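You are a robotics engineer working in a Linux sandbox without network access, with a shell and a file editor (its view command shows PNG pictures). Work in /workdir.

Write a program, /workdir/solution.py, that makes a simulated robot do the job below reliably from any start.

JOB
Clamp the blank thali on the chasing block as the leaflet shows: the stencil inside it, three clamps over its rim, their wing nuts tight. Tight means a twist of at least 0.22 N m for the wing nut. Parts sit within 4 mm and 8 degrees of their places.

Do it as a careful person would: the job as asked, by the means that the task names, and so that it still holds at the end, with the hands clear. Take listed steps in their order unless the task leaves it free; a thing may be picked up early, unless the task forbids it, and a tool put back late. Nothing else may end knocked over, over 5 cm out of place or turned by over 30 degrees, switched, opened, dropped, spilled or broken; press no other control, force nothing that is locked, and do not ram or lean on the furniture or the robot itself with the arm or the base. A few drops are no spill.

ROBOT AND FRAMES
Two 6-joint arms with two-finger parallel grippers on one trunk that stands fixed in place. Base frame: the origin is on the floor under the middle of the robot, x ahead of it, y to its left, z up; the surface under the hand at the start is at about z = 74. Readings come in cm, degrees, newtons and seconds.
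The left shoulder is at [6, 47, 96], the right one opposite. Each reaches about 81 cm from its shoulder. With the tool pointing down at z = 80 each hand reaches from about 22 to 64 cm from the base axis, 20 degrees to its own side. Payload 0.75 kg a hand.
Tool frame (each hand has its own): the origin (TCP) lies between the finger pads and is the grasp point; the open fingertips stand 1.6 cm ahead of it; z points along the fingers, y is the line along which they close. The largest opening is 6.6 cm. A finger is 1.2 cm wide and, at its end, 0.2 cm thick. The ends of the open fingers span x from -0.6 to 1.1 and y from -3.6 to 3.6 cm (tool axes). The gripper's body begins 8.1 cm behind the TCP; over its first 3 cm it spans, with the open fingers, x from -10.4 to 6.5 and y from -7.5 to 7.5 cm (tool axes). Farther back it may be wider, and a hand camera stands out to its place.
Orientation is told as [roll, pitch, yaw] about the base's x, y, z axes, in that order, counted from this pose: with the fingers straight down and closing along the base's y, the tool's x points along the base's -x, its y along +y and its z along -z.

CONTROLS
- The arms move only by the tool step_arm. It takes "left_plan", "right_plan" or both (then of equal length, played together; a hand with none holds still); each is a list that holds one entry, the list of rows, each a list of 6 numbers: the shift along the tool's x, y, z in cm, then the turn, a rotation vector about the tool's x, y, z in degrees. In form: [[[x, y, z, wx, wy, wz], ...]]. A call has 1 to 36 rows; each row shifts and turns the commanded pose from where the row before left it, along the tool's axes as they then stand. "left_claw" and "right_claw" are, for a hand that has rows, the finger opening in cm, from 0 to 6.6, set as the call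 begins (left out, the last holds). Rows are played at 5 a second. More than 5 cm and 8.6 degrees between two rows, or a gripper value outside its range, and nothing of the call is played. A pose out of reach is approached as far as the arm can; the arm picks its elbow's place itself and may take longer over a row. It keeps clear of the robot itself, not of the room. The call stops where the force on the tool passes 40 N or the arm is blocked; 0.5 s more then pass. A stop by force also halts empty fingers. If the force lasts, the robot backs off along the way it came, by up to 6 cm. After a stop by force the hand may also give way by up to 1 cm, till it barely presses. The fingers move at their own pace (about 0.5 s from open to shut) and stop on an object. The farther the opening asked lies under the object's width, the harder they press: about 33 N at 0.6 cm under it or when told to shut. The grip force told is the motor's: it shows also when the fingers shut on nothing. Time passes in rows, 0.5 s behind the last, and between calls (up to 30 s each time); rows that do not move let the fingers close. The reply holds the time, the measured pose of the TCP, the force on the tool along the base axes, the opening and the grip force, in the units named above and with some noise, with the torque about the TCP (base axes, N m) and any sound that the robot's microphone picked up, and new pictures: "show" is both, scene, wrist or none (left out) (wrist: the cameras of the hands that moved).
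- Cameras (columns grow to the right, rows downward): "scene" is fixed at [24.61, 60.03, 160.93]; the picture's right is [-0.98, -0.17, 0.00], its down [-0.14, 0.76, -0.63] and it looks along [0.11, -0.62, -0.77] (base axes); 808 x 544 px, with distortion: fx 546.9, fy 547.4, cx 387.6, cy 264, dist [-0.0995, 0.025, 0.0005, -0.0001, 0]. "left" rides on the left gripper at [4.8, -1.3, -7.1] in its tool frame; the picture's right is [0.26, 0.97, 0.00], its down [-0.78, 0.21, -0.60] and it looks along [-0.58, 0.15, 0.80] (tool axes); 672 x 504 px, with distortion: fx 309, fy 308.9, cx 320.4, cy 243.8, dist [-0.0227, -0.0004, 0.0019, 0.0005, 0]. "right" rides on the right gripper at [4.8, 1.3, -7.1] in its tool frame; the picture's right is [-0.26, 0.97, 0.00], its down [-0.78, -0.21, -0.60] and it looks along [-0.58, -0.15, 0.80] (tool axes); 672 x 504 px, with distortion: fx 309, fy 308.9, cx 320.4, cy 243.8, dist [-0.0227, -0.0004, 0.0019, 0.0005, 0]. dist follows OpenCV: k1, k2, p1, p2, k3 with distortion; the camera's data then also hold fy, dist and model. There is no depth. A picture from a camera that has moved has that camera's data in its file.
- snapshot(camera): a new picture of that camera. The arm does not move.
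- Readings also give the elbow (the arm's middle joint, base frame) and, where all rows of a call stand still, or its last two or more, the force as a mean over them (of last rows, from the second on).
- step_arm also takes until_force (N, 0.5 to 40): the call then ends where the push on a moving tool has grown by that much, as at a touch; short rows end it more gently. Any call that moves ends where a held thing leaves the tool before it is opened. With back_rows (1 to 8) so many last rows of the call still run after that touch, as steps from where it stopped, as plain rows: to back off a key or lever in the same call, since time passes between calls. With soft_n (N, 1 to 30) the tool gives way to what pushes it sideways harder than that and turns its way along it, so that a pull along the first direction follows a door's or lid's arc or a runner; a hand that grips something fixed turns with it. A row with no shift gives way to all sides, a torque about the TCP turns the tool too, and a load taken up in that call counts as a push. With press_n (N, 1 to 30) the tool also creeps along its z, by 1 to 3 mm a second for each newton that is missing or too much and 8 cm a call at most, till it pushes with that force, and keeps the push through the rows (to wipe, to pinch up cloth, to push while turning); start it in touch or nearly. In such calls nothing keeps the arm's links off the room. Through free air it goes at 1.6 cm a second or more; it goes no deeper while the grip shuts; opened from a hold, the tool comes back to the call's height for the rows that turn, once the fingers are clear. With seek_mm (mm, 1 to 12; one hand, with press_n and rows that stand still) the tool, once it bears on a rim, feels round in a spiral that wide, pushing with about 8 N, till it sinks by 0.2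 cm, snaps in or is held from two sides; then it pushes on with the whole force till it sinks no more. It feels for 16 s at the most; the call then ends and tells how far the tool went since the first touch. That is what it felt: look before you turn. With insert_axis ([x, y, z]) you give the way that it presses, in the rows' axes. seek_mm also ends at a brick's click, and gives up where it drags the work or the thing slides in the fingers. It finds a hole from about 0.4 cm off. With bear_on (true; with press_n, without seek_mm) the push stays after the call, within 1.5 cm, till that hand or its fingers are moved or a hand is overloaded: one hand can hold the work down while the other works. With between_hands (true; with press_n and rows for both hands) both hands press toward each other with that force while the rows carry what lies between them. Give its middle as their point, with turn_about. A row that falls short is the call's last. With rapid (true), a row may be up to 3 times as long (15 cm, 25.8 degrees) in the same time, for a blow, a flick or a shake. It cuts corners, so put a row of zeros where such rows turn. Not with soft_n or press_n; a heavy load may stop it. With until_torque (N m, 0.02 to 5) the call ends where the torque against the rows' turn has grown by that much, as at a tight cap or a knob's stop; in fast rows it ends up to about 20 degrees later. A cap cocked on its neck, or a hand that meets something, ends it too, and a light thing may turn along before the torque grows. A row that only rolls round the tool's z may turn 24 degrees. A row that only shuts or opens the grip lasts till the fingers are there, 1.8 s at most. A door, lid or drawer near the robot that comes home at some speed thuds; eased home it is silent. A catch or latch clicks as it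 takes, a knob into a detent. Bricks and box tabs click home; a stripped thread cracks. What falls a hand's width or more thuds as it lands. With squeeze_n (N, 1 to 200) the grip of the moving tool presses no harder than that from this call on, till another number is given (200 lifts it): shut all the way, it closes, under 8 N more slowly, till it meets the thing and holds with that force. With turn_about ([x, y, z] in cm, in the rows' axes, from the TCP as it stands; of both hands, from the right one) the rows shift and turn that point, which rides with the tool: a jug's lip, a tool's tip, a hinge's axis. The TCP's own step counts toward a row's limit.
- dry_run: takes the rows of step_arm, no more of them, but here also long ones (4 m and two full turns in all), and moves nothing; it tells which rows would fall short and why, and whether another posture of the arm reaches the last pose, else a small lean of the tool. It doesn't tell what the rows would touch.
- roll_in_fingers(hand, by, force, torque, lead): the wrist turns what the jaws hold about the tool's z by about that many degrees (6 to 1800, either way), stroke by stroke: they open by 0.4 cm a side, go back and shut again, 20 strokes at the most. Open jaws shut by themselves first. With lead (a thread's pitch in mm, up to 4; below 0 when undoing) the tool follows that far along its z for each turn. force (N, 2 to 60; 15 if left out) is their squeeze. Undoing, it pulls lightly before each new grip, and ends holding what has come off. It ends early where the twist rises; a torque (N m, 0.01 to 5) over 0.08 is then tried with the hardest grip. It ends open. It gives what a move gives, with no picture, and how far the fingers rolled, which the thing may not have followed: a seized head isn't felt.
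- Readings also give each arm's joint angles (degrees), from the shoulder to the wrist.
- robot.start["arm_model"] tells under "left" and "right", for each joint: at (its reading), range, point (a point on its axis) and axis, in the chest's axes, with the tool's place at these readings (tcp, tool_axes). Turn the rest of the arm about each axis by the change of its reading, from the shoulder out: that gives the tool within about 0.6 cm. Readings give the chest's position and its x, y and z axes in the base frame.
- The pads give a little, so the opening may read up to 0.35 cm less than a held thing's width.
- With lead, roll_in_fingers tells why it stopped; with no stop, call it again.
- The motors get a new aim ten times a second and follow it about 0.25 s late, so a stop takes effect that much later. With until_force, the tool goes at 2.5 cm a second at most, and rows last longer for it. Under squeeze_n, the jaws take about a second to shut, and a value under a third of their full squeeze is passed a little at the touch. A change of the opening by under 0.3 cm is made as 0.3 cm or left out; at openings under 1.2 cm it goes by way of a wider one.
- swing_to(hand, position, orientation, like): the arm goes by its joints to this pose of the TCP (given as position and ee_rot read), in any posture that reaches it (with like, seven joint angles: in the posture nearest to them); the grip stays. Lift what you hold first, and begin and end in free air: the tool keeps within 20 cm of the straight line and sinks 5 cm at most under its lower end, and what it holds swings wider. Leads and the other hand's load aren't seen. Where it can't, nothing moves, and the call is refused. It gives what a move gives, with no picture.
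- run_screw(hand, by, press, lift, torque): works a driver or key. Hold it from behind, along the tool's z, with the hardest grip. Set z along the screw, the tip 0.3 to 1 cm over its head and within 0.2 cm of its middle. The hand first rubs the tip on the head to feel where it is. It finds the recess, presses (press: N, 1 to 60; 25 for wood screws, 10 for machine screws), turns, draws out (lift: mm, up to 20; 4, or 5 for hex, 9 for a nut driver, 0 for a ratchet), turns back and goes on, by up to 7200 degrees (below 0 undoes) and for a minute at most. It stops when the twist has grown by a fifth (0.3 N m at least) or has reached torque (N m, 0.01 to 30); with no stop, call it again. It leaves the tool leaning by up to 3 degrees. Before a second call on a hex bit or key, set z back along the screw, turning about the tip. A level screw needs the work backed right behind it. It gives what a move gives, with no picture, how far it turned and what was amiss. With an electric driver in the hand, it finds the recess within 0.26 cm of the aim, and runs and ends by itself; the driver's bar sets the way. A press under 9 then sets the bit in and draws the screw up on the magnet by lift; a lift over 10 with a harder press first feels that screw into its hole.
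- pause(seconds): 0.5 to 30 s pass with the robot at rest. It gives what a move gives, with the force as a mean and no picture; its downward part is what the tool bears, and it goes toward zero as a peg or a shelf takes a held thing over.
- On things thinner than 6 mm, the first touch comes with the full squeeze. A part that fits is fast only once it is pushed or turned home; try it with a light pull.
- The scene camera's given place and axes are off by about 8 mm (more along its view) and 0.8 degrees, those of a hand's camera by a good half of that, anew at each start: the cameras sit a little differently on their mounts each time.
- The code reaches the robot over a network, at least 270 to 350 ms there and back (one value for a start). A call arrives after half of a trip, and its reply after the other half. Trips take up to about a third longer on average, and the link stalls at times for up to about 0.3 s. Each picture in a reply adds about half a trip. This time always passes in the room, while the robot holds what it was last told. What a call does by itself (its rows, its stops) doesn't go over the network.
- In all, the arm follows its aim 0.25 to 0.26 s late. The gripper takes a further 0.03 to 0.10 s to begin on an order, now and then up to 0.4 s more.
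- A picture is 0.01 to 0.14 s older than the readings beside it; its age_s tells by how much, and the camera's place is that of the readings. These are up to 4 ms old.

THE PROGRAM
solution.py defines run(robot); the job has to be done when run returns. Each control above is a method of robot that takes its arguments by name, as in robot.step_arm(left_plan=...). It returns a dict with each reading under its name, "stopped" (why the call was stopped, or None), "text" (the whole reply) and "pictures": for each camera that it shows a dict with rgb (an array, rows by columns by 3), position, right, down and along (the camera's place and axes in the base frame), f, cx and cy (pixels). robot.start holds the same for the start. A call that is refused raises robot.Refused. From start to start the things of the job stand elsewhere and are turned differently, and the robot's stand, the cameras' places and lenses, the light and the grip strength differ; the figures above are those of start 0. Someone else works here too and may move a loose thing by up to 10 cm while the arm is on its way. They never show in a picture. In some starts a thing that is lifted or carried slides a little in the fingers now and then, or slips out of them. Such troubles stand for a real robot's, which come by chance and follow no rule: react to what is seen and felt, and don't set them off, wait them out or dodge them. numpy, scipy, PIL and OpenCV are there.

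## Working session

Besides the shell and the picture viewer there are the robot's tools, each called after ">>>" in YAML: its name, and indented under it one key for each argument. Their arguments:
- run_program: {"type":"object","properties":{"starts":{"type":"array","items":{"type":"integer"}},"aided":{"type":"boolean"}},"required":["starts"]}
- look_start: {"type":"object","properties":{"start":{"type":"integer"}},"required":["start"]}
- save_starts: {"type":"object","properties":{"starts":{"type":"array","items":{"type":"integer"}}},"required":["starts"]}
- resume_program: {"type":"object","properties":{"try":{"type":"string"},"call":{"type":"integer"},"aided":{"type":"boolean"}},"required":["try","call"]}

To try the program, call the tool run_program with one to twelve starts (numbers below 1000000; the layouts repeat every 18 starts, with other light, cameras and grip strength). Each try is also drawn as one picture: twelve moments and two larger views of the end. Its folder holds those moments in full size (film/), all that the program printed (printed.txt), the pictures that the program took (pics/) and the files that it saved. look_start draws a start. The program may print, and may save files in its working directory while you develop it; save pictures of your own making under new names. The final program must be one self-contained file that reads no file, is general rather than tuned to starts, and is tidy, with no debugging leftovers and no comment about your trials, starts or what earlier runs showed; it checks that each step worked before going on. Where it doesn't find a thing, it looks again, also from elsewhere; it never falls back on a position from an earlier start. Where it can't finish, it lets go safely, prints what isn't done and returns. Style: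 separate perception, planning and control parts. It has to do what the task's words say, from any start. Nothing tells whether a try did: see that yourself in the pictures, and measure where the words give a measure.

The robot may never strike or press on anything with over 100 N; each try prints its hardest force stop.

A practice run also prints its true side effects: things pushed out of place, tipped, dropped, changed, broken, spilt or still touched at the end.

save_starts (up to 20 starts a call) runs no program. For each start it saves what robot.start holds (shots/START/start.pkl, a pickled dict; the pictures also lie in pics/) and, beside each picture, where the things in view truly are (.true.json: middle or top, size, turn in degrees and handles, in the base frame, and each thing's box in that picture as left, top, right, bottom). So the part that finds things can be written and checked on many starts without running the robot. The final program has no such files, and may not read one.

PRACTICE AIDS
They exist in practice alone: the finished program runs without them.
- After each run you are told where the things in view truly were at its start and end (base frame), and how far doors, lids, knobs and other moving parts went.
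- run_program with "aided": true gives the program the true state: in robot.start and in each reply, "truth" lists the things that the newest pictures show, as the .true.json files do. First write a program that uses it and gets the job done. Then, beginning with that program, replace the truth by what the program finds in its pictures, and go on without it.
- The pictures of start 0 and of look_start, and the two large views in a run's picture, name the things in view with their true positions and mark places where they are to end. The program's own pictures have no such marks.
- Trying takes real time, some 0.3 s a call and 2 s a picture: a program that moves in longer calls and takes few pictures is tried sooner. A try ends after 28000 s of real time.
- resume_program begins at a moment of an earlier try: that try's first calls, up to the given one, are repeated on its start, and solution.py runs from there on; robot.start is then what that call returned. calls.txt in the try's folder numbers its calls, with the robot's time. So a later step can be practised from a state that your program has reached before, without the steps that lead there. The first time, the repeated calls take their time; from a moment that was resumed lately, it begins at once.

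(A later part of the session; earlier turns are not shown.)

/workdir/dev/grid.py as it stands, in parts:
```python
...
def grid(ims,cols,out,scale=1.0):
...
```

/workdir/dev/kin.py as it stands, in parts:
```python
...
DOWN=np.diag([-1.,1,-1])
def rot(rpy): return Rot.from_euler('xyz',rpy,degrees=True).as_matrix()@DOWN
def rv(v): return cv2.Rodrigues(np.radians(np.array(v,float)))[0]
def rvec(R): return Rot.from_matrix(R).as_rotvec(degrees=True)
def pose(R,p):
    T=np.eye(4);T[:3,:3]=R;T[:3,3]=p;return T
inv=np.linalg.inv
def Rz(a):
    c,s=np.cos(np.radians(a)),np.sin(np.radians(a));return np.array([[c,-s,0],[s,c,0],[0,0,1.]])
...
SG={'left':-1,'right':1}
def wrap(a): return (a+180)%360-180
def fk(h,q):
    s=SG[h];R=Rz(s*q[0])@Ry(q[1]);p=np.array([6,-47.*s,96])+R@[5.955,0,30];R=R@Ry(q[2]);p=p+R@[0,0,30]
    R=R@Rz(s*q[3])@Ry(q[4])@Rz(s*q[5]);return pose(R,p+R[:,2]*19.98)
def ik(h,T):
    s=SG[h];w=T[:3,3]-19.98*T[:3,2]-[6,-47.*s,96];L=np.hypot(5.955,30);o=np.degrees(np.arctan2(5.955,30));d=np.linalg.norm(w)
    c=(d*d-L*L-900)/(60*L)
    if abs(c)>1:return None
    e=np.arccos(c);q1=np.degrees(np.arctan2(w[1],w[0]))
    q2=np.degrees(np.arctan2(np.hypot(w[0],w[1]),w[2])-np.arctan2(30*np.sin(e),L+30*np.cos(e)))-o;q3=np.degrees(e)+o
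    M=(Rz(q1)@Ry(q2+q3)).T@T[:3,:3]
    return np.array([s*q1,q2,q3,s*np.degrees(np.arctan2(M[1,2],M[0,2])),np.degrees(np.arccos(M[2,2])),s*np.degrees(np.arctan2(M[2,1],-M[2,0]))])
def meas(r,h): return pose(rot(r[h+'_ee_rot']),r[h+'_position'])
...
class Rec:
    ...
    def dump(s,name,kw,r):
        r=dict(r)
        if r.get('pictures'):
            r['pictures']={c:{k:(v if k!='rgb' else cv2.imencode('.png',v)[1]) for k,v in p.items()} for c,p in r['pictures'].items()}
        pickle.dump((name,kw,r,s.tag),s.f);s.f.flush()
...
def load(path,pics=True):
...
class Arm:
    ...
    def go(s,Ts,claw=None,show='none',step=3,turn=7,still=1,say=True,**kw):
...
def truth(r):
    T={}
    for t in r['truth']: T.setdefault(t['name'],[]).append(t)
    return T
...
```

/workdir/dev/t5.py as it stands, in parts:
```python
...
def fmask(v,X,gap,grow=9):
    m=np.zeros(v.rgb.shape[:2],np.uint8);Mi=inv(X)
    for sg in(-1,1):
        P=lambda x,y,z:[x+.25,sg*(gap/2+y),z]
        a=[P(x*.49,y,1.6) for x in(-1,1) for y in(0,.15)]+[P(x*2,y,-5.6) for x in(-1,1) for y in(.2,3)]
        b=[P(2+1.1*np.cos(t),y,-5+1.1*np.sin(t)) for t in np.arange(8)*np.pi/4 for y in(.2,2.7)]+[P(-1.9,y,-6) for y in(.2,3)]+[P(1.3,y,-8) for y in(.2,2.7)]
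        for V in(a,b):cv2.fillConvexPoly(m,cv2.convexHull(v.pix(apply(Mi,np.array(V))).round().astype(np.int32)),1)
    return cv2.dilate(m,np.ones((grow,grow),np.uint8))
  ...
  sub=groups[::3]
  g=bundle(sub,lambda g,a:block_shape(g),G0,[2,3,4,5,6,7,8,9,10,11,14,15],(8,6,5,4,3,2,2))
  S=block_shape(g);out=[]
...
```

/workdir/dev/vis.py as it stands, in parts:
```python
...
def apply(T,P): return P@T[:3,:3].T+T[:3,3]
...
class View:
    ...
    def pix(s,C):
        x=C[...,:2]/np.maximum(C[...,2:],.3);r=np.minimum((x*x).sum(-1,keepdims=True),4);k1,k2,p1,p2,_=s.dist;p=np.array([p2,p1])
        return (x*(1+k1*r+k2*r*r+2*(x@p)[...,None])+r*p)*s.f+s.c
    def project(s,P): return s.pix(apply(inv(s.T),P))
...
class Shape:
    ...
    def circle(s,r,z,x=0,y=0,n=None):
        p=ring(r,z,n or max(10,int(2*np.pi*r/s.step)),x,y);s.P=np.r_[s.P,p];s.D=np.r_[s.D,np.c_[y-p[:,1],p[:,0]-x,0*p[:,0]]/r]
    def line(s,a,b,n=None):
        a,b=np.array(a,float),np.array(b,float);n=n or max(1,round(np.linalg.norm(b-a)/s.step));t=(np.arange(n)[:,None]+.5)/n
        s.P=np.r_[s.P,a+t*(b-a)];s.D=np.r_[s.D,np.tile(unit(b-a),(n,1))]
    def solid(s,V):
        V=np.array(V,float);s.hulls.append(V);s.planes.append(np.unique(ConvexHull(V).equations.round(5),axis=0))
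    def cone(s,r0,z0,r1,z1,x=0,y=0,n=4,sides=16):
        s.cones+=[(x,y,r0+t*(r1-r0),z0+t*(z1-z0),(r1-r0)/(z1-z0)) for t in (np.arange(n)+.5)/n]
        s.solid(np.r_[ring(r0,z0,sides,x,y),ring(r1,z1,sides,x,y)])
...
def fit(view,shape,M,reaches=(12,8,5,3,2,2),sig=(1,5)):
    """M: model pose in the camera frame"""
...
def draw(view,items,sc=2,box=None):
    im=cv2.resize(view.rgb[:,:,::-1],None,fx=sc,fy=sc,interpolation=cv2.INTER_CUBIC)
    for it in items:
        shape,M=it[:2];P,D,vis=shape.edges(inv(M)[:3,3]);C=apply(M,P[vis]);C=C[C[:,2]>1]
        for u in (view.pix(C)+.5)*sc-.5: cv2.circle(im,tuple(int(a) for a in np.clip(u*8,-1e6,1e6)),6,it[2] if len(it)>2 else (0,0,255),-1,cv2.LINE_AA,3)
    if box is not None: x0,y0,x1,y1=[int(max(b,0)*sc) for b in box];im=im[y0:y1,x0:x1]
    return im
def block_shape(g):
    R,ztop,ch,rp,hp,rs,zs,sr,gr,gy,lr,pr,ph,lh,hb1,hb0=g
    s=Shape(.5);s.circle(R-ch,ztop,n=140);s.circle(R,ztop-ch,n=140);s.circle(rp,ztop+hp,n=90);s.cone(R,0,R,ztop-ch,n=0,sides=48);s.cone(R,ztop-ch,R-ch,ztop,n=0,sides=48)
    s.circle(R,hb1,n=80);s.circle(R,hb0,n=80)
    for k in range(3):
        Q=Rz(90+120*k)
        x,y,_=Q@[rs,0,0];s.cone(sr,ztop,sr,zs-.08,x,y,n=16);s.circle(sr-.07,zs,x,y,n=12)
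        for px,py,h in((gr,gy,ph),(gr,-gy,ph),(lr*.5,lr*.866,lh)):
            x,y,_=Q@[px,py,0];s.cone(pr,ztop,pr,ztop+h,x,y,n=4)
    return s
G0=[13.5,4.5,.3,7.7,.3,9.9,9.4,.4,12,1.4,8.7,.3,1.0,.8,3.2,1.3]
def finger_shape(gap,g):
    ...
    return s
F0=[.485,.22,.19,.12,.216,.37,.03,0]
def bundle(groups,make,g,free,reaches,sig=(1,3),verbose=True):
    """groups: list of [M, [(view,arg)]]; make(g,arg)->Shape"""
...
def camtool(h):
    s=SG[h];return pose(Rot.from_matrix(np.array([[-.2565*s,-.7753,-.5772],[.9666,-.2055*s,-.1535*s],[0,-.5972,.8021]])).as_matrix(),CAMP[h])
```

View /workdir/view/g.png

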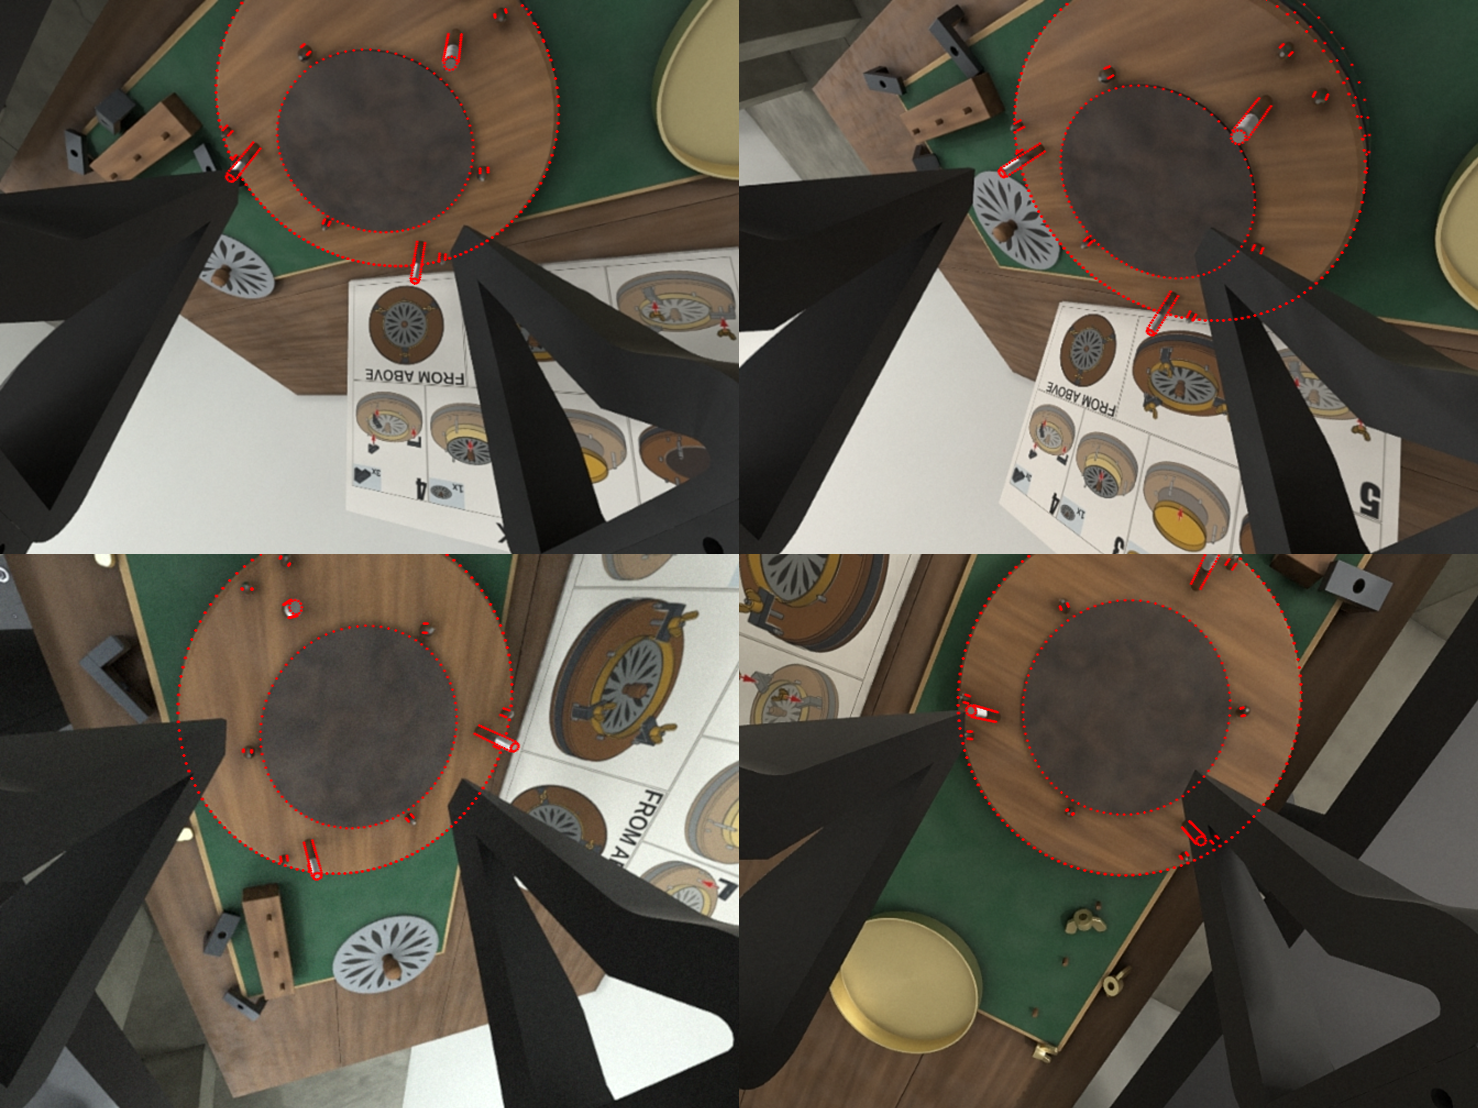

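```bash
cd /workdir; python3 - <<'E'
s=open('dev/vis.py').read()
s=s.replace("s.circle(R-ch,ztop,n=140);s.circle(R,ztop-ch,n=140)","s.circle(R,ztop-ch,n=140)").replace("G0=[13.5,4.5,.3,7.7,.3,9.9,9.4,.4,12,1.4,8.7,.3,1.0,.8,3.2,1.3]","G0=[13.5,4.5,.3,8,.25,10.29,9.4,.39,12.49,1.4,9.0,.3,1.0,.8,3.0,.7]")
s=s.replace("F0=[.485,.22,.19,.12,.216,.37,.03,0]","F0=[0.484, 0.22, 0.364, 0.196, 0.2, 0.342, 0.101, 0]")
open('dev/vis.py','w').write(s)
E
sed -i 's/\[2,3,4,5,6,7,8,9,10,11,14,15\]/[2,3,4,5,7,8,9,10,11,14,15]/' dev/t5.py; python3 dev/t5.py | grep '^2 '
cat > dev/t6.py <<'E'
from vis import *
cal=pickle.load(open('dev/camcal.pkl','rb'));O=pickle.load(open('dev/blockobs.pkl','rb'))
for key in [(0,'left'),(0,'right'),(2,'right')]:
  print(key)
  for s,h,m,q,B,F,M,sc,n,H in O:
    if (s,h)!=key:continue
    T=B@inv(M)@inv(cal[s,h]);E=inv(m)@T
    print(q.round().astype(int),'dp',T[:3,3]-m[:3,3],'dR',rvec(T[:3,:3]@m[:3,:3].T),'dq',wrap(ik(h,T)-ik(h,m)))
E
python3 dev/t6.py
```

```text
2 [13.5, 4.5, 0.287, 7.99, 0.276, 10.282, 9.4, 0.389, 12.486, 1.397, 9.014, 0.29, 1.0, 0.8, 3.007, 1.012] 0.856 0.164
2 [13.5, 4.5, 0.286, 7.99, 0.278, 10.283, 9.4, 0.39, 12.486, 1.398, 9.013, 0.291, 1.0, 0.8, 3.007, 1.013] 0.856 0.164
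(0, 'left')
[ 24  38  65  41  88 -93] dp [0.03 0.11 0.09] dR [-0.19  1.27  0.45] dq [-0.34  0.43 -0.52  0.66  0.93  0.74]
[  56   28   77  -12   58 -112] dp [0.1  0.12 0.  ] dR [0.09 0.86 1.21] dq [-0.29  0.38 -0.82  0.57  1.12  0.59]
[  46    7  123   36   17 -113] dp [ 0.12  0.08 -0.05] dR [-0.5   1.45  0.73] dq [-0.65  0.24 -0.35  1.7   1.09 -0.6 ]
[52 18 82  9 62  0] dp [0.04 0.04 0.09] dR [0.22 1.35 0.87] dq [-0.35  0.5  -1.04  0.69  1.47  0.68]
[ 67  44  47 -21  90 -31] dp [0.06 0.26 0.02] dR [0.   0.72 1.1 ] dq [-0.4   0.04 -0.26  0.69  0.71  0.46]
[ 42  39  60  15  76 -65] dp [0.05 0.16 0.03] dR [0.01 1.34 0.75] dq [-0.46  0.5  -0.87  0.8   1.28  0.52]
[ 51  32  66  -1  67 -90] dp [0.07 0.14 0.  ] dR [0.12 1.08 0.97] dq [-0.35  0.43 -0.88  0.62  1.21  0.55]
[ 46  33  58  12  82 -44] dp [-0.01  0.18  0.04] dR [0.07 1.17 0.75] dq [-0.4   0.26 -0.47  0.73  0.98  0.57]
[ 54  32  74  10  60 -47] dp [0.03 0.12 0.04] dR [0.29 1.27 0.97] dq [-0.35  0.37 -0.77  0.65  1.3   0.7 ]
[  72   27   93  -49   45 -153] dp [ 0.26  0.22 -0.  ] dR [-0.44  0.54  1.54] dq [-0.36  0.08 -0.31  0.67  0.52  0.67]
[ 57  51  33   1  89 -47] dp [-0.08  0.19  0.  ] dR [0.25 0.73 0.96] dq [-0.16  0.01 -0.07  0.38  0.65  0.85]
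[52 22 86 11 48 92] dp [-0.11  0.01 -0.02] dR [-0.07  0.86  1.07] dq [ 0.03  0.01 -0.05  0.17  0.33  1.25]
[39 19 97 50 41 44] dp [-0.03 -0.12  0.15] dR [-0.37  1.28  0.55] dq [-0.08  0.17 -0.46  0.31  0.71  1.16]
[ 64  37  54 -10  75 115] dp [-0.02  0.17 -0.03] dR [-0.21  0.74  1.12] dq [-0.24 -0.14  0.19  0.57  0.24  0.85]
(0, 'right')
[  45   45   39   -2   92 -151] dp [-0.09 -0.07  0.08] dR [ 1.24  1.01 -0.12] dq [-0.55 -0.65  1.04  1.62 -0.56 -0.25]
[56 41 56  0 74 58] dp [-0.23 -0.06  0.11] dR [ 1.29  1.22 -0.52] dq [-0.43 -0.85  1.39  1.78 -0.92 -0.16]
[ 42  -3 137  82  19 -81] dp [ 0.19 -0.27  0.17] dR [ 1.12  0.36 -1.49] dq [-0.55 -0.43  0.68  3.47 -0.02 -2.17]
[ 63  11 115 -31  22  22] dp [ 0.01 -0.35 -0.03] dR [ 0.79  1.03 -1.24] dq [-0.47 -0.46  0.66  1.24 -0.44  0.27]
[  52   40   44    0   93 -133] dp [-0.16 -0.12  0.07] dR [ 1.23  1.12 -0.24] dq [-0.56 -0.95  1.59  1.65 -0.91 -0.17]
[ 53  37  51  -7  80 166] dp [-0.17 -0.07  0.07] dR [ 1.16  0.94 -0.33] dq [-0.41 -0.77  1.18  1.44 -0.76  0.07]
[  52   56   23    0  101 -125] dp [-0.09 -0.12  0.08] dR [1.23 1.14 2.03] dq [-0.58 -1.79  3.35  1.69 -1.79 -2.31]
[ 50  47  37   0  93 -88] dp [-0.16 -0.15  0.09] dR [ 1.17  1.1  -0.19] dq [-0.54 -1.16  1.99  1.61 -1.03 -0.23]
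[ 49   7 107  14  43 -62] dp [0.03 0.1  0.36] dR [ 0.47  1.13 -0.99] dq [-0.29  0.01 -0.74  0.87  1.05  0.65]
[ 29  24  92  52  63 -34] dp [0.25 0.08 0.56] dR [ 0.9   0.53 -0.96] dq [-0.32 -0.21 -0.29  0.97  0.23  0.55]
[ 51  22  95   6  43 -17] dp [ 0.01 -0.08  0.19] dR [ 0.8   1.28 -1.09] dq [-0.54 -0.19 -0.06  1.72  0.46 -0.18]
[  63   18   91  -23   55 -102] dp [-0.12 -0.17 -0.05] dR [ 0.7   1.3  -0.94] dq [-0.45 -0.28  0.2   1.59  0.03 -0.05]
[ 49  59  22  11 106 -80] dp [-0.09 -0.18  0.15] dR [ 1.35  1.2  -0.01] dq [-0.65 -2.18  4.19  1.64 -2.12 -0.88]
[56 16 98 -4 43 89] dp [-0.08 -0.04  0.15] dR [ 0.96  1.21 -1.1 ] dq [-0.41 -0.28  0.1   1.68  0.07  0.01]
(2, 'right')
[ 42  47  34   2  92 -25] dp [ 0.1  -0.22 -0.04] dR [0.06 0.91 0.13] dq [-0.47  0.73 -1.33  0.71  1.27 -0.43]
[ 33   6 113  38  27  33] dp [ 0.   -0.11 -0.07] dR [ 0.29  0.32 -0.44] dq [-0.18 -0.04  0.24  0.55 -0.08 -0.07]
[ 36  54  29  15  80 119] dp [ 0.08 -0.14  0.03] dR [0.33 0.45 0.07] dq [-0.33  0.31 -0.59  0.6   0.53 -0.21]
[ 44  32  67  -2  66 -42] dp [ 0.09 -0.21 -0.11] dR [-0.1   0.8  -0.13] dq [-0.41  0.32 -0.46  0.6   0.77 -0.41]
[ 20  28  94  56  56 -60] dp [ 0.14 -0.16  0.08] dR [ 0.76  0.36 -0.27] dq [-0.48  0.16 -0.02  0.85  0.49 -0.47]
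[  36   20   90    7   44 -119] dp [ 0.14 -0.15 -0.02] dR [-0.37  0.9  -0.3 ] dq [-0.29  0.49 -1.    0.09  1.45  0.17]
[ 36  48  31  14  82 132] dp [ 0.08 -0.09  0.01] dR [0.17 0.42 0.13] dq [-0.26  0.56 -1.07  0.47  0.81 -0.12]
[ 26  29  75  27  72 -65] dp [ 0.07 -0.17  0.05] dR [ 0.45  0.73 -0.09] dq [-0.48  0.27 -0.38  0.68  0.76 -0.23]
[  42   41   58    5   72 -108] dp [ 0.16 -0.21 -0.08] dR [-0.03  0.83 -0.08] dq [-0.46  0.53 -0.85  0.58  1.01 -0.38]
[ 49  34  62 -13  79 -59] dp [ 0.09 -0.22 -0.08] dR [-0.31  0.89 -0.21] dq [-0.41  0.45 -0.74  0.53  1.03 -0.5 ]
[  64   38   62  -48   75 -136] dp [ 0.23 -0.37 -0.22] dR [-0.35  0.58 -0.66] dq [-0.47  0.22 -0.18  0.47  0.45 -0.32]
[ 36  17 102  39  32 -11] dp [ 0.07 -0.24 -0.07] dR [ 0.4   0.42 -0.31] dq [-0.46 -0.04  0.32  1.1   0.12 -0.8 ]
[ 41  48  37   4  94 -52] dp [ 0.08 -0.19  0.02] dR [-0.01  0.82  0.08] dq [-0.39  0.68 -1.31  0.54  1.29 -0.33]
[  51   22  100  -44   24 -162] dp [ 0.28 -0.36 -0.15] dR [-0.29  0.43 -0.73] dq [-0.44  0.19 -0.26  0.86  0.53 -0.63]
```

```bash
cd /workdir; cat >> dev/vis.py <<'E'
def prism(s,poly,half,edges,across=(),n=None):
    for i in edges:
        a,b=poly[i],poly[(i+1)%len(poly)]
        for y in(-half,half):s.line([a[0],y,a[1]],[b[0],y,b[1]],n and n[i])
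    for i in across:s.line([poly[i][0],-half,poly[i][1]],[poly[i][0],half,poly[i][1]],max(1,round(2*half/s.step)) if not n else n[-1])
def nut_shape(g):
    r0,r1,h,rb,t=g[:5];W=np.reshape(g[5:],(-1,2));s=Shape(.15)
    s.circle(r0,0,n=36);s.circle(r1,h,n=32);s.circle(rb,0,n=16);s.circle(rb,h,n=16);s.cone(r0,0,r1,h,n=7)
    for sg in(-1,1):
        p=W*[sg,1];prism(s,p,t,range(len(p)-1),n=[5,7,2,2,2,2,7,1]);s.solid([[x,y,z] for x,z in p for y in(-t,t)])
    return s
N0=[.95,.8,1.2,.41,.19, .9,.15, 1.5,.55, 2.12,1.7, 2.15,2.0, 2.0,2.25, 1.65,2.4, 1.35,2.25, .78,1.2]
def clamp_shape(g):
    x0,x1,w,h,t,hw,rb=g;s=Shape(.2)
    p=[(x0,h),(x1,h),(x1,0),(x1-hw,0),(x1-hw,h-t),(x0,h-t)]
    prism(s,p,w,range(6),range(6),n=[26,16,5,11,21,5,10]);s.circle(rb,h,n=16);s.circle(rb,h-t,n=16)
    s.solid([[x,y,z] for x in(x0,x1) for y in(-w,w) for z in(h-t,h)]);s.solid([[x,y,z] for x in(x1-hw,x1) for y in(-w,w) for z in(0,h)])
    return s
C0=[-2.6,2.7,1,3.2,1,1,.45]
E
cat > dev/t7.py <<'E'
from vis import *;from grid import grid;from t5 import fmask,cal
import json
def cands(t,c):
    # yaw of x axis, tilt about x or y
    for ax in(Rx,Ry):
      for sg in(-1,1):
        for f in (0,180):
          R=Rz(t['yaw']+f)@ax(sg*t['tilt']);yield pose(R,np.array(t['centre'])-R@c)
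L=load('runs/004_start0');T=truth(L[0][2]);groups=[];S=nut_shape(N0)
for n,k in((13,0),(14,0),(15,0),(23,2),(24,2),(25,2),(25,0),(23,0),(18,1),(9,2),(7,2)):
    r=L[n][2];v=View(r['pictures']['left']);v.T=meas(r,'left')@cal[0,'left'];v.hidden=fmask(v,cal[0,'left'],6.6)
    b=max([fit(v,S,inv(v.T)@B,(12,8,5,4,3,2),sig=(.5,10)) for B in cands(T['wing nut'][k],[0,0,1.2])],key=lambda a:a[1]);groups.append([b[0],[(v,0)]])
g=bundle(groups,lambda g,a:nut_shape(g),N0,list(range(1,21)),(4,3,3,3,2,2,2),sig=(1,10))
S=nut_shape(g);ims=[]
for M,((v,_),) in groups:
    B=v.T@M;print(apply(B,np.array([0,0,1.2])),np.degrees(np.arccos(B[2,2])).round(1))
    u=v.pix(apply(M,np.array([0,0,1.2])));ims.append(draw(v,[(S,M)],2.6,(*(u-70),*(u+70))))
ims=ims[:8]
groups=[];S=clamp_shape(C0)
for n,k in((30,0),(31,0),(36,1),(37,1),(42,2),(43,2),(36,2),(46,1),(46,0),(46,2)):
    p=json.load(open(f'runs/003_start0/pics/{n:03d}_right.json'));p['rgb']=cv2.imread(f'runs/003_start0/pics/{n:03d}_right.png')[:,:,::-1].copy()
    v=View(p);v.T=v.T@inv(camtool('right'))@cal[0,'right'];v.hidden=fmask(v,cal[0,'right'],6.6 if n<46 else 0)
    b=max([fit(v,S,inv(v.T)@B,(12,8,5,4,3,2),sig=(.5,10)) for B in cands(T['step clamp'][k],[0,0,1.6])],key=lambda a:a[1]);groups.append([b[0],[(v,0)]])
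g=bundle(groups,lambda g,a:clamp_shape(g),C0,[0,1,3,4,5,6],(5,4,3,3,2,2,2),sig=(1,10))
S=clamp_shape(g)
for M,((v,_),) in groups:
    B=v.T@M;print(apply(B,np.array([0,0,1.6])),np.degrees(np.arccos(B[2,2])).round(1))
    u=v.pix(apply(M,np.array([0,0,2])));ims.append(draw(v,[(S,M)],2,(*(u-90),*(u+90))))
grid(ims[:16],4,'view/g.png')
E
rm -f view/g.png; time python3 dev/t7.py | grep -v '^[345] '
```

```text
2 [0.95, 0.816, 1.189, 0.413, 0.175, 0.827, 0.263, 1.681, 0.699, 2.077, 1.722, 2.099, 2.035, 1.935, 2.278, 1.604, 2.401, 1.157, 2.349, 0.699, 1.245] 0.779 0.254
2 [0.95, 0.817, 1.189, 0.413, 0.174, 0.828, 0.263, 1.682, 0.699, 2.085, 1.743, 2.098, 2.04, 1.932, 2.283, 1.58, 2.406, 1.154, 2.344, 0.699, 1.245] 0.777 0.256
2 [0.95, 0.818, 1.189, 0.413, 0.174, 0.828, 0.262, 1.683, 0.7, 2.091, 1.757, 2.098, 2.044, 1.928, 2.288, 1.557, 2.409, 1.153, 2.339, 0.699, 1.245] 0.777 0.253
[24.49 15.75 75.14] 136.4
[24.4  15.79 75.11] 136.7
[24.51 15.88 75.23] 137.5
[31.07 17.99 76.21] 97.7
[31.06 18.07 76.21] 99.5
[31.12 18.08 76.07] 96.5
[24.82 15.98 75.3 ] 135.7
[24.53 15.98 75.11] 136.9
[22.98 26.1  74.94] 95.6
[31.15 18.9  74.94] 74.5
[31.38 18.9  75.02] 74.8
2 [-2.609, 2.695, 1.0, 3.064, 0.865, 1.034, 0.462] 0.839 0.118
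2 [-2.608, 2.694, 1.0, 3.066, 0.865, 1.034, 0.462] 0.844 0.113
2 [-2.608, 2.694, 1.0, 3.068, 0.865, 1.035, 0.462] 0.843 0.113
[ 36.21 -20.63  75.62] 27.7
[ 36.21 -19.64  74.96] 27.0
[ 26.   -26.47  75.79] 26.6
[ 25.91 -26.32  75.84] 29.4
[ 26.   -37.01  75.03] 20.8
[ 25.66 -36.88  75.12] 15.0
[ 26.02 -37.45  75.13] 18.7
[ 25.69 -26.01  76.11] 26.8
[ 36.03 -20.64  75.28] 29.1
[ 25.98 -37.38  75.2 ] 19.6
real	0m3.162s
user	0m4.284s
sys	0m0.088s
```

View /workdir/view/g.png

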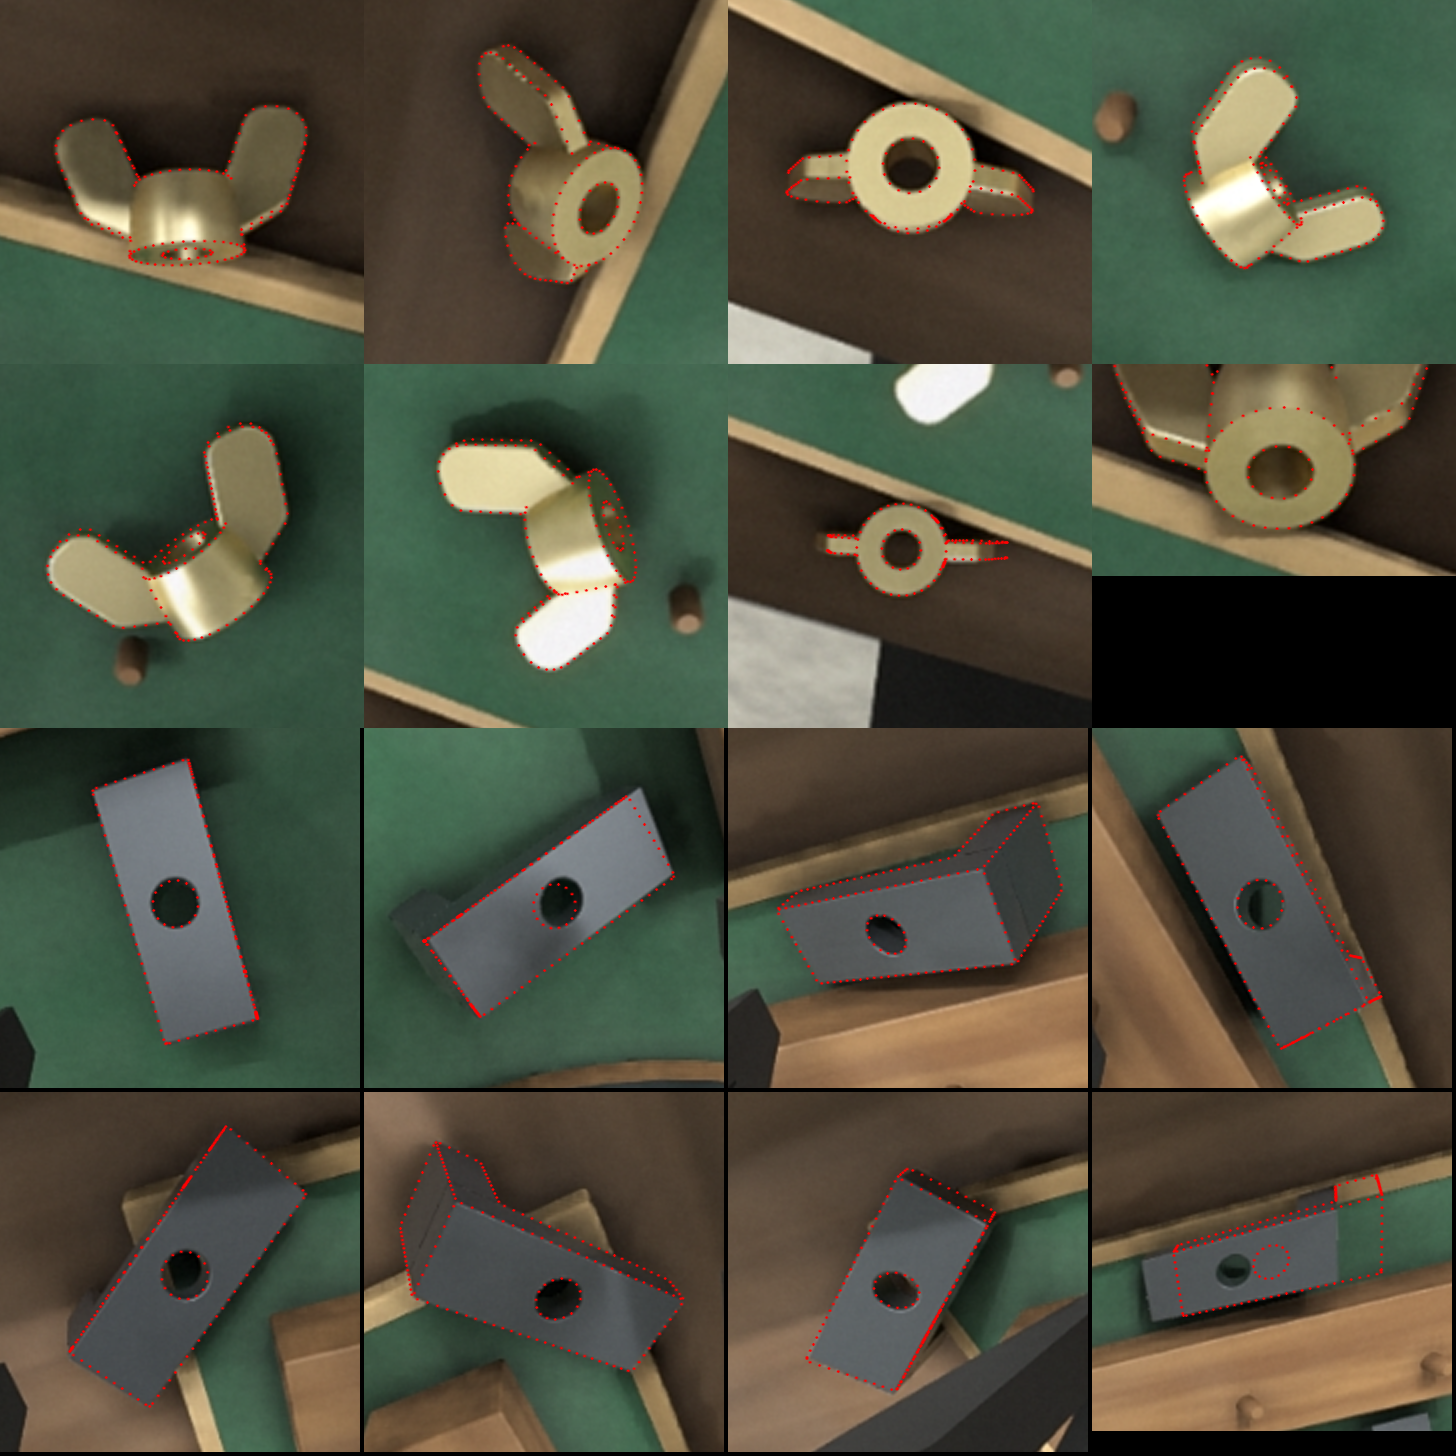

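```bash
cd /workdir; cat > dev/t6.py <<'E'
from vis import *
from scipy.optimize import least_squares
cal=pickle.load(open('dev/camcal.pkl','rb'));O=pickle.load(open('dev/blockobs.pkl','rb'))
keys=sorted({o[:2] for o in O})
D=[(keys.index((s,h)),h,ik(h,m),B@inv(M)@inv(cal[s,h]),q) for s,h,m,q,B,F,M,sc,n,H in O]
def grav(h,q):
    a=np.radians(q);T=fk(h,q);s=SG[h]
    return np.array([np.sin(a[1]+.2),np.sin(a[1]+a[2]),T[:3,2]@(Rz(s*q[0])@[1,0,0]),T[:3,2]@(Rz(s*q[0])@[0,1,0])])
def run(name,nb,usegrav):
    def res(x):
        E=x[:3];out=[]
        X=x[3:].reshape(len(keys),-1)
        for k,h,q,T,_ in D:
            y=X[k];dq=y[:6].copy()
            if usegrav:g=grav(h,q);dq[1]+=y[12]*(g[0]+.7*g[1]);dq[2]+=y[13]*g[1];dq[4]+=y[14]*g[2];dq[3]+=y[15]*g[3]*np.cos(np.radians(q[1]+q[2]))
            P=fk(h,q+dq);P[:3,3]+=P[:3,:3]@E
            if nb:P[:3,3]+=y[6:9];P[:3,:3]=rv(y[9:12]*[nb>1,nb>1,1])@P[:3,:3]
            out+=[(T[:3,3]-P[:3,3])/.05,rvec(T[:3,:3]@P[:3,:3].T)/.15]
        return np.concatenate(out+[x[3:]*.3])
    r=least_squares(res,np.zeros(3+16*len(keys)),loss='soft_l1',max_nfev=6);e=r.fun[:len(D)*6].reshape(-1,6)*np.repeat([.05,.15],3)
    print(name,'E',r.x[:3].round(3),'rms',np.sqrt((e**2).mean(0)).round(3),'med',np.median(np.abs(e),0).round(3));return r.x[3:].reshape(len(keys),-1)
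run('joints',0,0);print(run('joints+base',1,0)[:,:12]);print(run('all',1,1))
E
time python3 dev/t6.py
```

```text
joints E [0.06 0.01 0.05] rms [0.07 0.13 0.07 0.27 0.28 0.98] med [0.04 0.06 0.04 0.17 0.14 0.09]
joints+base E [0.06 0.01 0.02] rms [0.06 0.26 0.06 0.48 0.33 0.84] med [0.03 0.05 0.03 0.21 0.15 0.15]
[[-0.2   0.1   0.01  0.59  0.57  0.54  0.12 -0.05  0.16  0.    0.    0.19]
 [-0.19 -0.01 -0.17  1.47  0.    0.17  0.04 -0.31  0.02  0.    0.   -0.04]
 [ 0.18  0.29  0.47 -0.92  1.14 -0.63  0.47 -0.06  0.29  0.   -0.   -0.51]
 [-0.05  0.1   0.02  0.64  0.34 -0.08  0.32  0.44  0.08  0.    0.   -0.24]
 [-0.41  0.05  0.04  0.26  0.02  1.26 -0.27 -0.27  0.08  0.    0.    0.84]
 [-0.07 -0.02 -0.15  0.33 -0.58  0.07 -0.23  0.   -0.05  0.   -0.   -0.21]
 [ 0.14 -0.18 -0.38  1.27 -0.78 -0.39  0.08  0.35 -0.32 -0.    0.   -0.35]
 [-0.65 -0.24 -0.4   1.81 -0.62  1.3  -0.48  0.03  0.04  0.    0.   -1.  ]]
all E [0.04 0.01 0.01] rms [0.11 0.15 0.1  1.01 0.61 1.49] med [0.04 0.04 0.04 0.49 0.38 0.35]
[[-0.22  0.02  0.05  0.37  0.25  0.35  0.02 -0.03  0.15 -0.    0.    0.25  0.03  0.06  0.04  0.02]
 [-0.12 -0.05 -0.07  0.65  0.01  0.2  -0.06 -0.18  0.03 -0.   -0.   -0.12  0.01 -0.04 -0.04 -0.02]
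 [ 0.09  0.06  0.16 -0.48  0.35 -0.33  0.19  0.09  0.13  0.   -0.   -0.33  0.08  0.15  0.11 -0.01]
 [-0.15  0.03  0.08  0.34  0.2  -0.01  0.17 -0.08  0.1  -0.    0.   -0.    0.    0.08  0.06 -0.02]
 [-0.12 -0.    0.01  0.13  0.02  0.39 -0.09 -0.09  0.03  0.   -0.    0.25  0.01  0.01 -0.01 -0.01]
 [-0.02 -0.06 -0.12  0.2  -0.31  0.12 -0.18  0.04 -0.1   0.   -0.   -0.17  0.   -0.11 -0.08  0.01]
 [ 0.17 -0.07 -0.17  0.47 -0.3  -0.13 -0.01  0.07 -0.13 -0.    0.   -0.16 -0.02 -0.15 -0.05  0.01]
 [-0.1  -0.1  -0.14  0.68 -0.13  0.4  -0.21  0.1   0.11  0.   -0.   -0.31 -0.06 -0.13 -0.04 -0.02]]
real	0m26.850s
user	0m28.584s
sys	0m0.088s
```

```bash
cd /workdir; python3 - <<'E'
s=open('dev/vis.py').read()
s=s.replace("N0=[.95,.8,1.2,.41,.19, .9,.15, 1.5,.55, 2.12,1.7, 2.15,2.0, 2.0,2.25, 1.65,2.4, 1.35,2.25, .78,1.2]","N0=[.95,.82,1.2,.415,.175, .83,.26, 1.68,.7, 2.09,1.75, 2.11,2.04, 1.93,2.29, 1.56,2.41, 1.17,2.3, .7,1.24]")
s=s.replace("C0=[-2.6,2.7,1,3.2,1,1,.45]","C0=[-2.6,2.7,1,3.2,.9,1,.46]").replace("G0=[13.5,4.5,.3,8,.25,10.29,9.4,.39,12.49,1.4,9.0,.3,1.0,.8,3.0,.7]","G0=[13.5,4.5,.29,8,.28,10.29,9.4,.39,12.49,1.4,9.01,.29,1.0,.8,3.0,1.0]")
open('dev/vis.py','w').write(s)
E
cat > dev/exp.py <<'E'
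from vis import *
from t5 import fmask
BLOCK,NUT,CLAMP=block_shape(G0),nut_shape(N0),clamp_shape(C0)
def calibrate(h,pics,gap=6.6):
    p=dict(pics[0]);p['rgb']=np.max([q['rgb'] for q in pics],0);v=View(p);S=finger_shape(gap,F0);X=camtool(h);res=[]
    for dx in(-.7,0,.7):
        for dy in(-.5,0,.5):
            Y=X.copy();Y[:3,3]+=[dx,dy,-.2];res.append(fit(v,S,inv(Y),(16,12,8,5,3,2),sig=(1,.7)))
    M,q,n,H=max(res,key=lambda a:a[1]);print('cal',h,round(q,2),inv(M)[:3,3]-X[:3,3]);return inv(M)
def shift(T,d):
    T=T.copy();T[:3,3]+=d;return T
class XArm(Arm):
    def view(s):
        v=View(s.r['pictures'][s.h]);v.T=s.m()@s.X;v.hidden=fmask(v,s.X,s.r[s.h+'_finger_gap']);return v
    def m(s):return meas(s.r,s.h)
    def snap(s):
        s.r=s.robot.step_arm(show='wrist',**{s.h+'_plan':[[[0]*6]]});return s.view()
    def see(s,S,B,reaches=(15,10,8,5,3,2,2),sig=(1,8),v=None,hide=None):
        v=v or s.view()
        if hide:
            for V in hide[0].hulls:cv2.fillConvexPoly(v.hidden,cv2.convexHull(v.project(apply(hide[1],V)).round().astype(np.int32)),1)
        M,q,n,H=max([fit(v,S,inv(v.T)@b,r,sig) for b in (B if isinstance(B,list) else [B]) for r in(reaches,reaches[2:])],key=lambda a:a[1]);B=v.T@M
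        print('  see',round(q,2),n,B[:3,3],'z',B[:3,2].round(3),'yaw',np.degrees(np.arctan2(B[1,0],B[0,0])).round(1));return B
    def servo(s,T,tol=.04,ztol=.1,n=12,**kw):
        for i in range(n):
            m=s.m();e=T[:3,3]-m[:3,3];E=T[:3,:3]@m[:3,:3].T
            if np.hypot(*e[:2])<tol and abs(e[2])<ztol and np.linalg.norm(rvec(E))<1:break
            s.go(pose(rv(rvec(E)*.7)@s.cmd[:3,:3],s.cmd[:3,3]+e),say=False,still=0,**kw)
        print('  servo',i,s.m()[:3,3]-T[:3,3]);
def setup(robot):
    A={h:XArm(robot,h) for h in SG}
    for h,a in A.items():
        P=[]
        for p,y in(([33,-32*SG[h],98],0),([38,-32*SG[h],96],25)):
            a.go(pose(rot([0,-y,0]),p),show='wrist',say=False);P.append(a.r['pictures'][h])
        a.X=calibrate(h,P)
    return A
def tp(t,c,R=None):
    R=Rz(t['yaw']) if R is None else R;return pose(R,np.array(t['centre'])-R@c)
def save(A,**kw):
    pickle.dump(({h:(a.X,a.cmd) for h,a in A.items()},kw),open(f'/workdir/dev/state_{kw["name"]}.pkl','wb'))
def restore(robot,name):
    S,kw=pickle.load(open(f'/workdir/dev/state_{name}.pkl','rb'));A={h:XArm(robot,h) for h in SG}
    for h in A:A[h].X,A[h].cmd=S[h]
    return A,kw
E
cat > solution.py <<'E'
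import sys;sys.path.insert(0,'/workdir/dev')
from exp import *
def run(robot):
    robot=Rec(robot);T=truth(robot.start);A=setup(robot);a=A['left']
    N=tp([t for t in T['wing nut'] if t['tilt']==0][0],[0,0,1.2]);B=tp(T['chasing block'][0],[0,0,4.7])
    G=pose(Rz(-90)@DOWN,[0,0,2.6])
    a.go(shift(N@G,[0,0,10]));a.go(shift(N@G,[0,0,4]),show='wrist');N=a.see(NUT,N)
    N[:3,:3]=Rz(np.degrees(np.arctan2(N[1,0],N[0,0])))
    a.go(shift(N@G,[0,0,1]),claw=5.6);a.servo(N@G);a.go(a.cmd,claw=0,still=5,squeeze_n=20,show='wrist')
    H=inv(a.m())@a.see(NUT,N)
    a.go(shift(a.cmd,[0,0,15]),show='wrist');H=inv(a.m())@a.see(NUT,a.m()@H);print(H)
    stud=lambda B,z:apply(B,Rz(210)@[10.29,0,z])
    a.go(shift(pose(Rz(-90)@DOWN,stud(B,9.4)),[0,0,7]),show='wrist');B=a.see(BLOCK,B,(20,15,10,8,5,3,2),(1,2),hide=(NUT,a.m()@H))
    for dz in(1.5,.5):
        Nt=a.m()@H;c=np.cross(Nt[:3,2],B[:3,2]);Nt=pose(rv(np.degrees(c))@Nt[:3,:3],stud(B,9.4+dz))
        a.go(shift(Nt@inv(H),[0,0,.5])) if dz>1 else None
        a.servo(Nt@inv(H));a.snap();B=a.see(BLOCK,B,(8,8,5,3,2),(1,2),hide=(NUT,a.m()@H));H=inv(a.m())@a.see(NUT,a.m()@H,(5,5,3,2,2))
        print('off',apply(inv(B),(a.m()@H)[:3,3])-Rz(210)@[10.29,0,9.4])
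    Nt[:3,3]=stud(B,9.6);a.servo(Nt@inv(H))
    save(A,name='a',B=B,H=H);print('saved',robot.n)
    for i in range(8):
        a.go(shift(a.cmd,[0,0,-.15]),say=False);print(robot.n,'off',apply(inv(B),(a.m()@H)[:3,3])-Rz(210)@[10.29,0,9.4],a.r['left_ft_force'],a.r['left_torque'])
    a.snap()
    for i in range(4):
        a.go(a.cmd@pose(Rz(40),[0,0,0]),say=True,turn=8);print(robot.n,'off',apply(inv(B),(a.m()@H)[:3,3])-Rz(210)@[10.29,0,9.4])
    a.snap()
    a.go(a.cmd,claw=6,still=4,show='both')
E
```

```text
(no output)
```

>>> run_program:
  starts: [14]
  aided: true

```text
start 14: the program crashed; ended at 0 s after 0 calls; force stops 0; side effects: none; picture: runs/006_start14/film.png
truly, at the start (base frame, cm): chasing block middle [42.3, -6.6, 79.9], turned -90.0 degrees; blank brass thali middle [45.3, 28.5, 76.2], turned -101.0 degrees; leaf stencil middle [47.5, -31.6, 76.9], turned -90.0 degrees; step clamp middle [24.9, -33.0, 75.0], turned -109.0 degrees; step clamp middle [32.1, -28.2, 76.8], turned 0.0 degrees; step clamp middle [36.4, -37.7, 75.8], turned -90.0 degrees; wing nut middle [24.8, 18.7, 75.2], turned 54.0 degrees; wing nut middle [29.3, 30.6, 75.0], turned -32.0 degrees; wing nut middle [25.2, 10.4, 74.8], turned 85.0 degrees; chasing set board middle [41.8, -6.6, 76.2], turned -90.0 degrees; chasing block leaflet middle [70.5, -2.1, 87.3], turned -90.0 degrees
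truly, at the end (base frame, cm): chasing block middle [42.3, -6.6, 79.9], turned -90.0 degrees; blank brass thali middle [45.3, 28.5, 76.2], turned -101.0 degrees; leaf stencil middle [47.5, -31.6, 76.9], turned -90.0 degrees; step clamp middle [24.9, -33.0, 75.0], turned -109.0 degrees; step clamp middle [32.1, -28.2, 76.8], turned 0.0 degrees; step clamp middle [36.4, -37.7, 75.8], turned -90.0 degrees; wing nut middle [24.8, 18.7, 75.2], turned 54.0 degrees; wing nut middle [29.3, 30.6, 75.0], turned -32.0 degrees; wing nut middle [25.2, 10.4, 74.8], turned 85.0 degrees; chasing set board middle [41.8, -6.6, 76.2], turned -90.0 degrees; chasing block leaflet middle [70.5, -2.1, 87.3], turned -90.0 degrees
Traceback (most recent call last):
  File "solution.py", line 2, in <module>
    from exp import *
  File "/workdir/dev/exp.py", line 2, in <module>
    from t5 import fmask
  File "/workdir/dev/t5.py", line 2, in <module>
    cal=pickle.load(open('dev/camcal.pkl','rb'))
                    ~~~~^^^^^^^^^^^^^^^^^^^^^^^
FileNotFoundError: [Errno 2] No such file or directory: 'dev/camcal.pkl'
```

```bash
cd /workdir; sed -i "s#open('dev/camcal.pkl','rb')#open('/workdir/dev/camcal.pkl','rb')#" dev/t5.py; sed -i 's/pose(Rz(-90)@DOWN,stud/pose(Rz(-30)@DOWN,stud/' solution.py
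```

```text
(no output)
```

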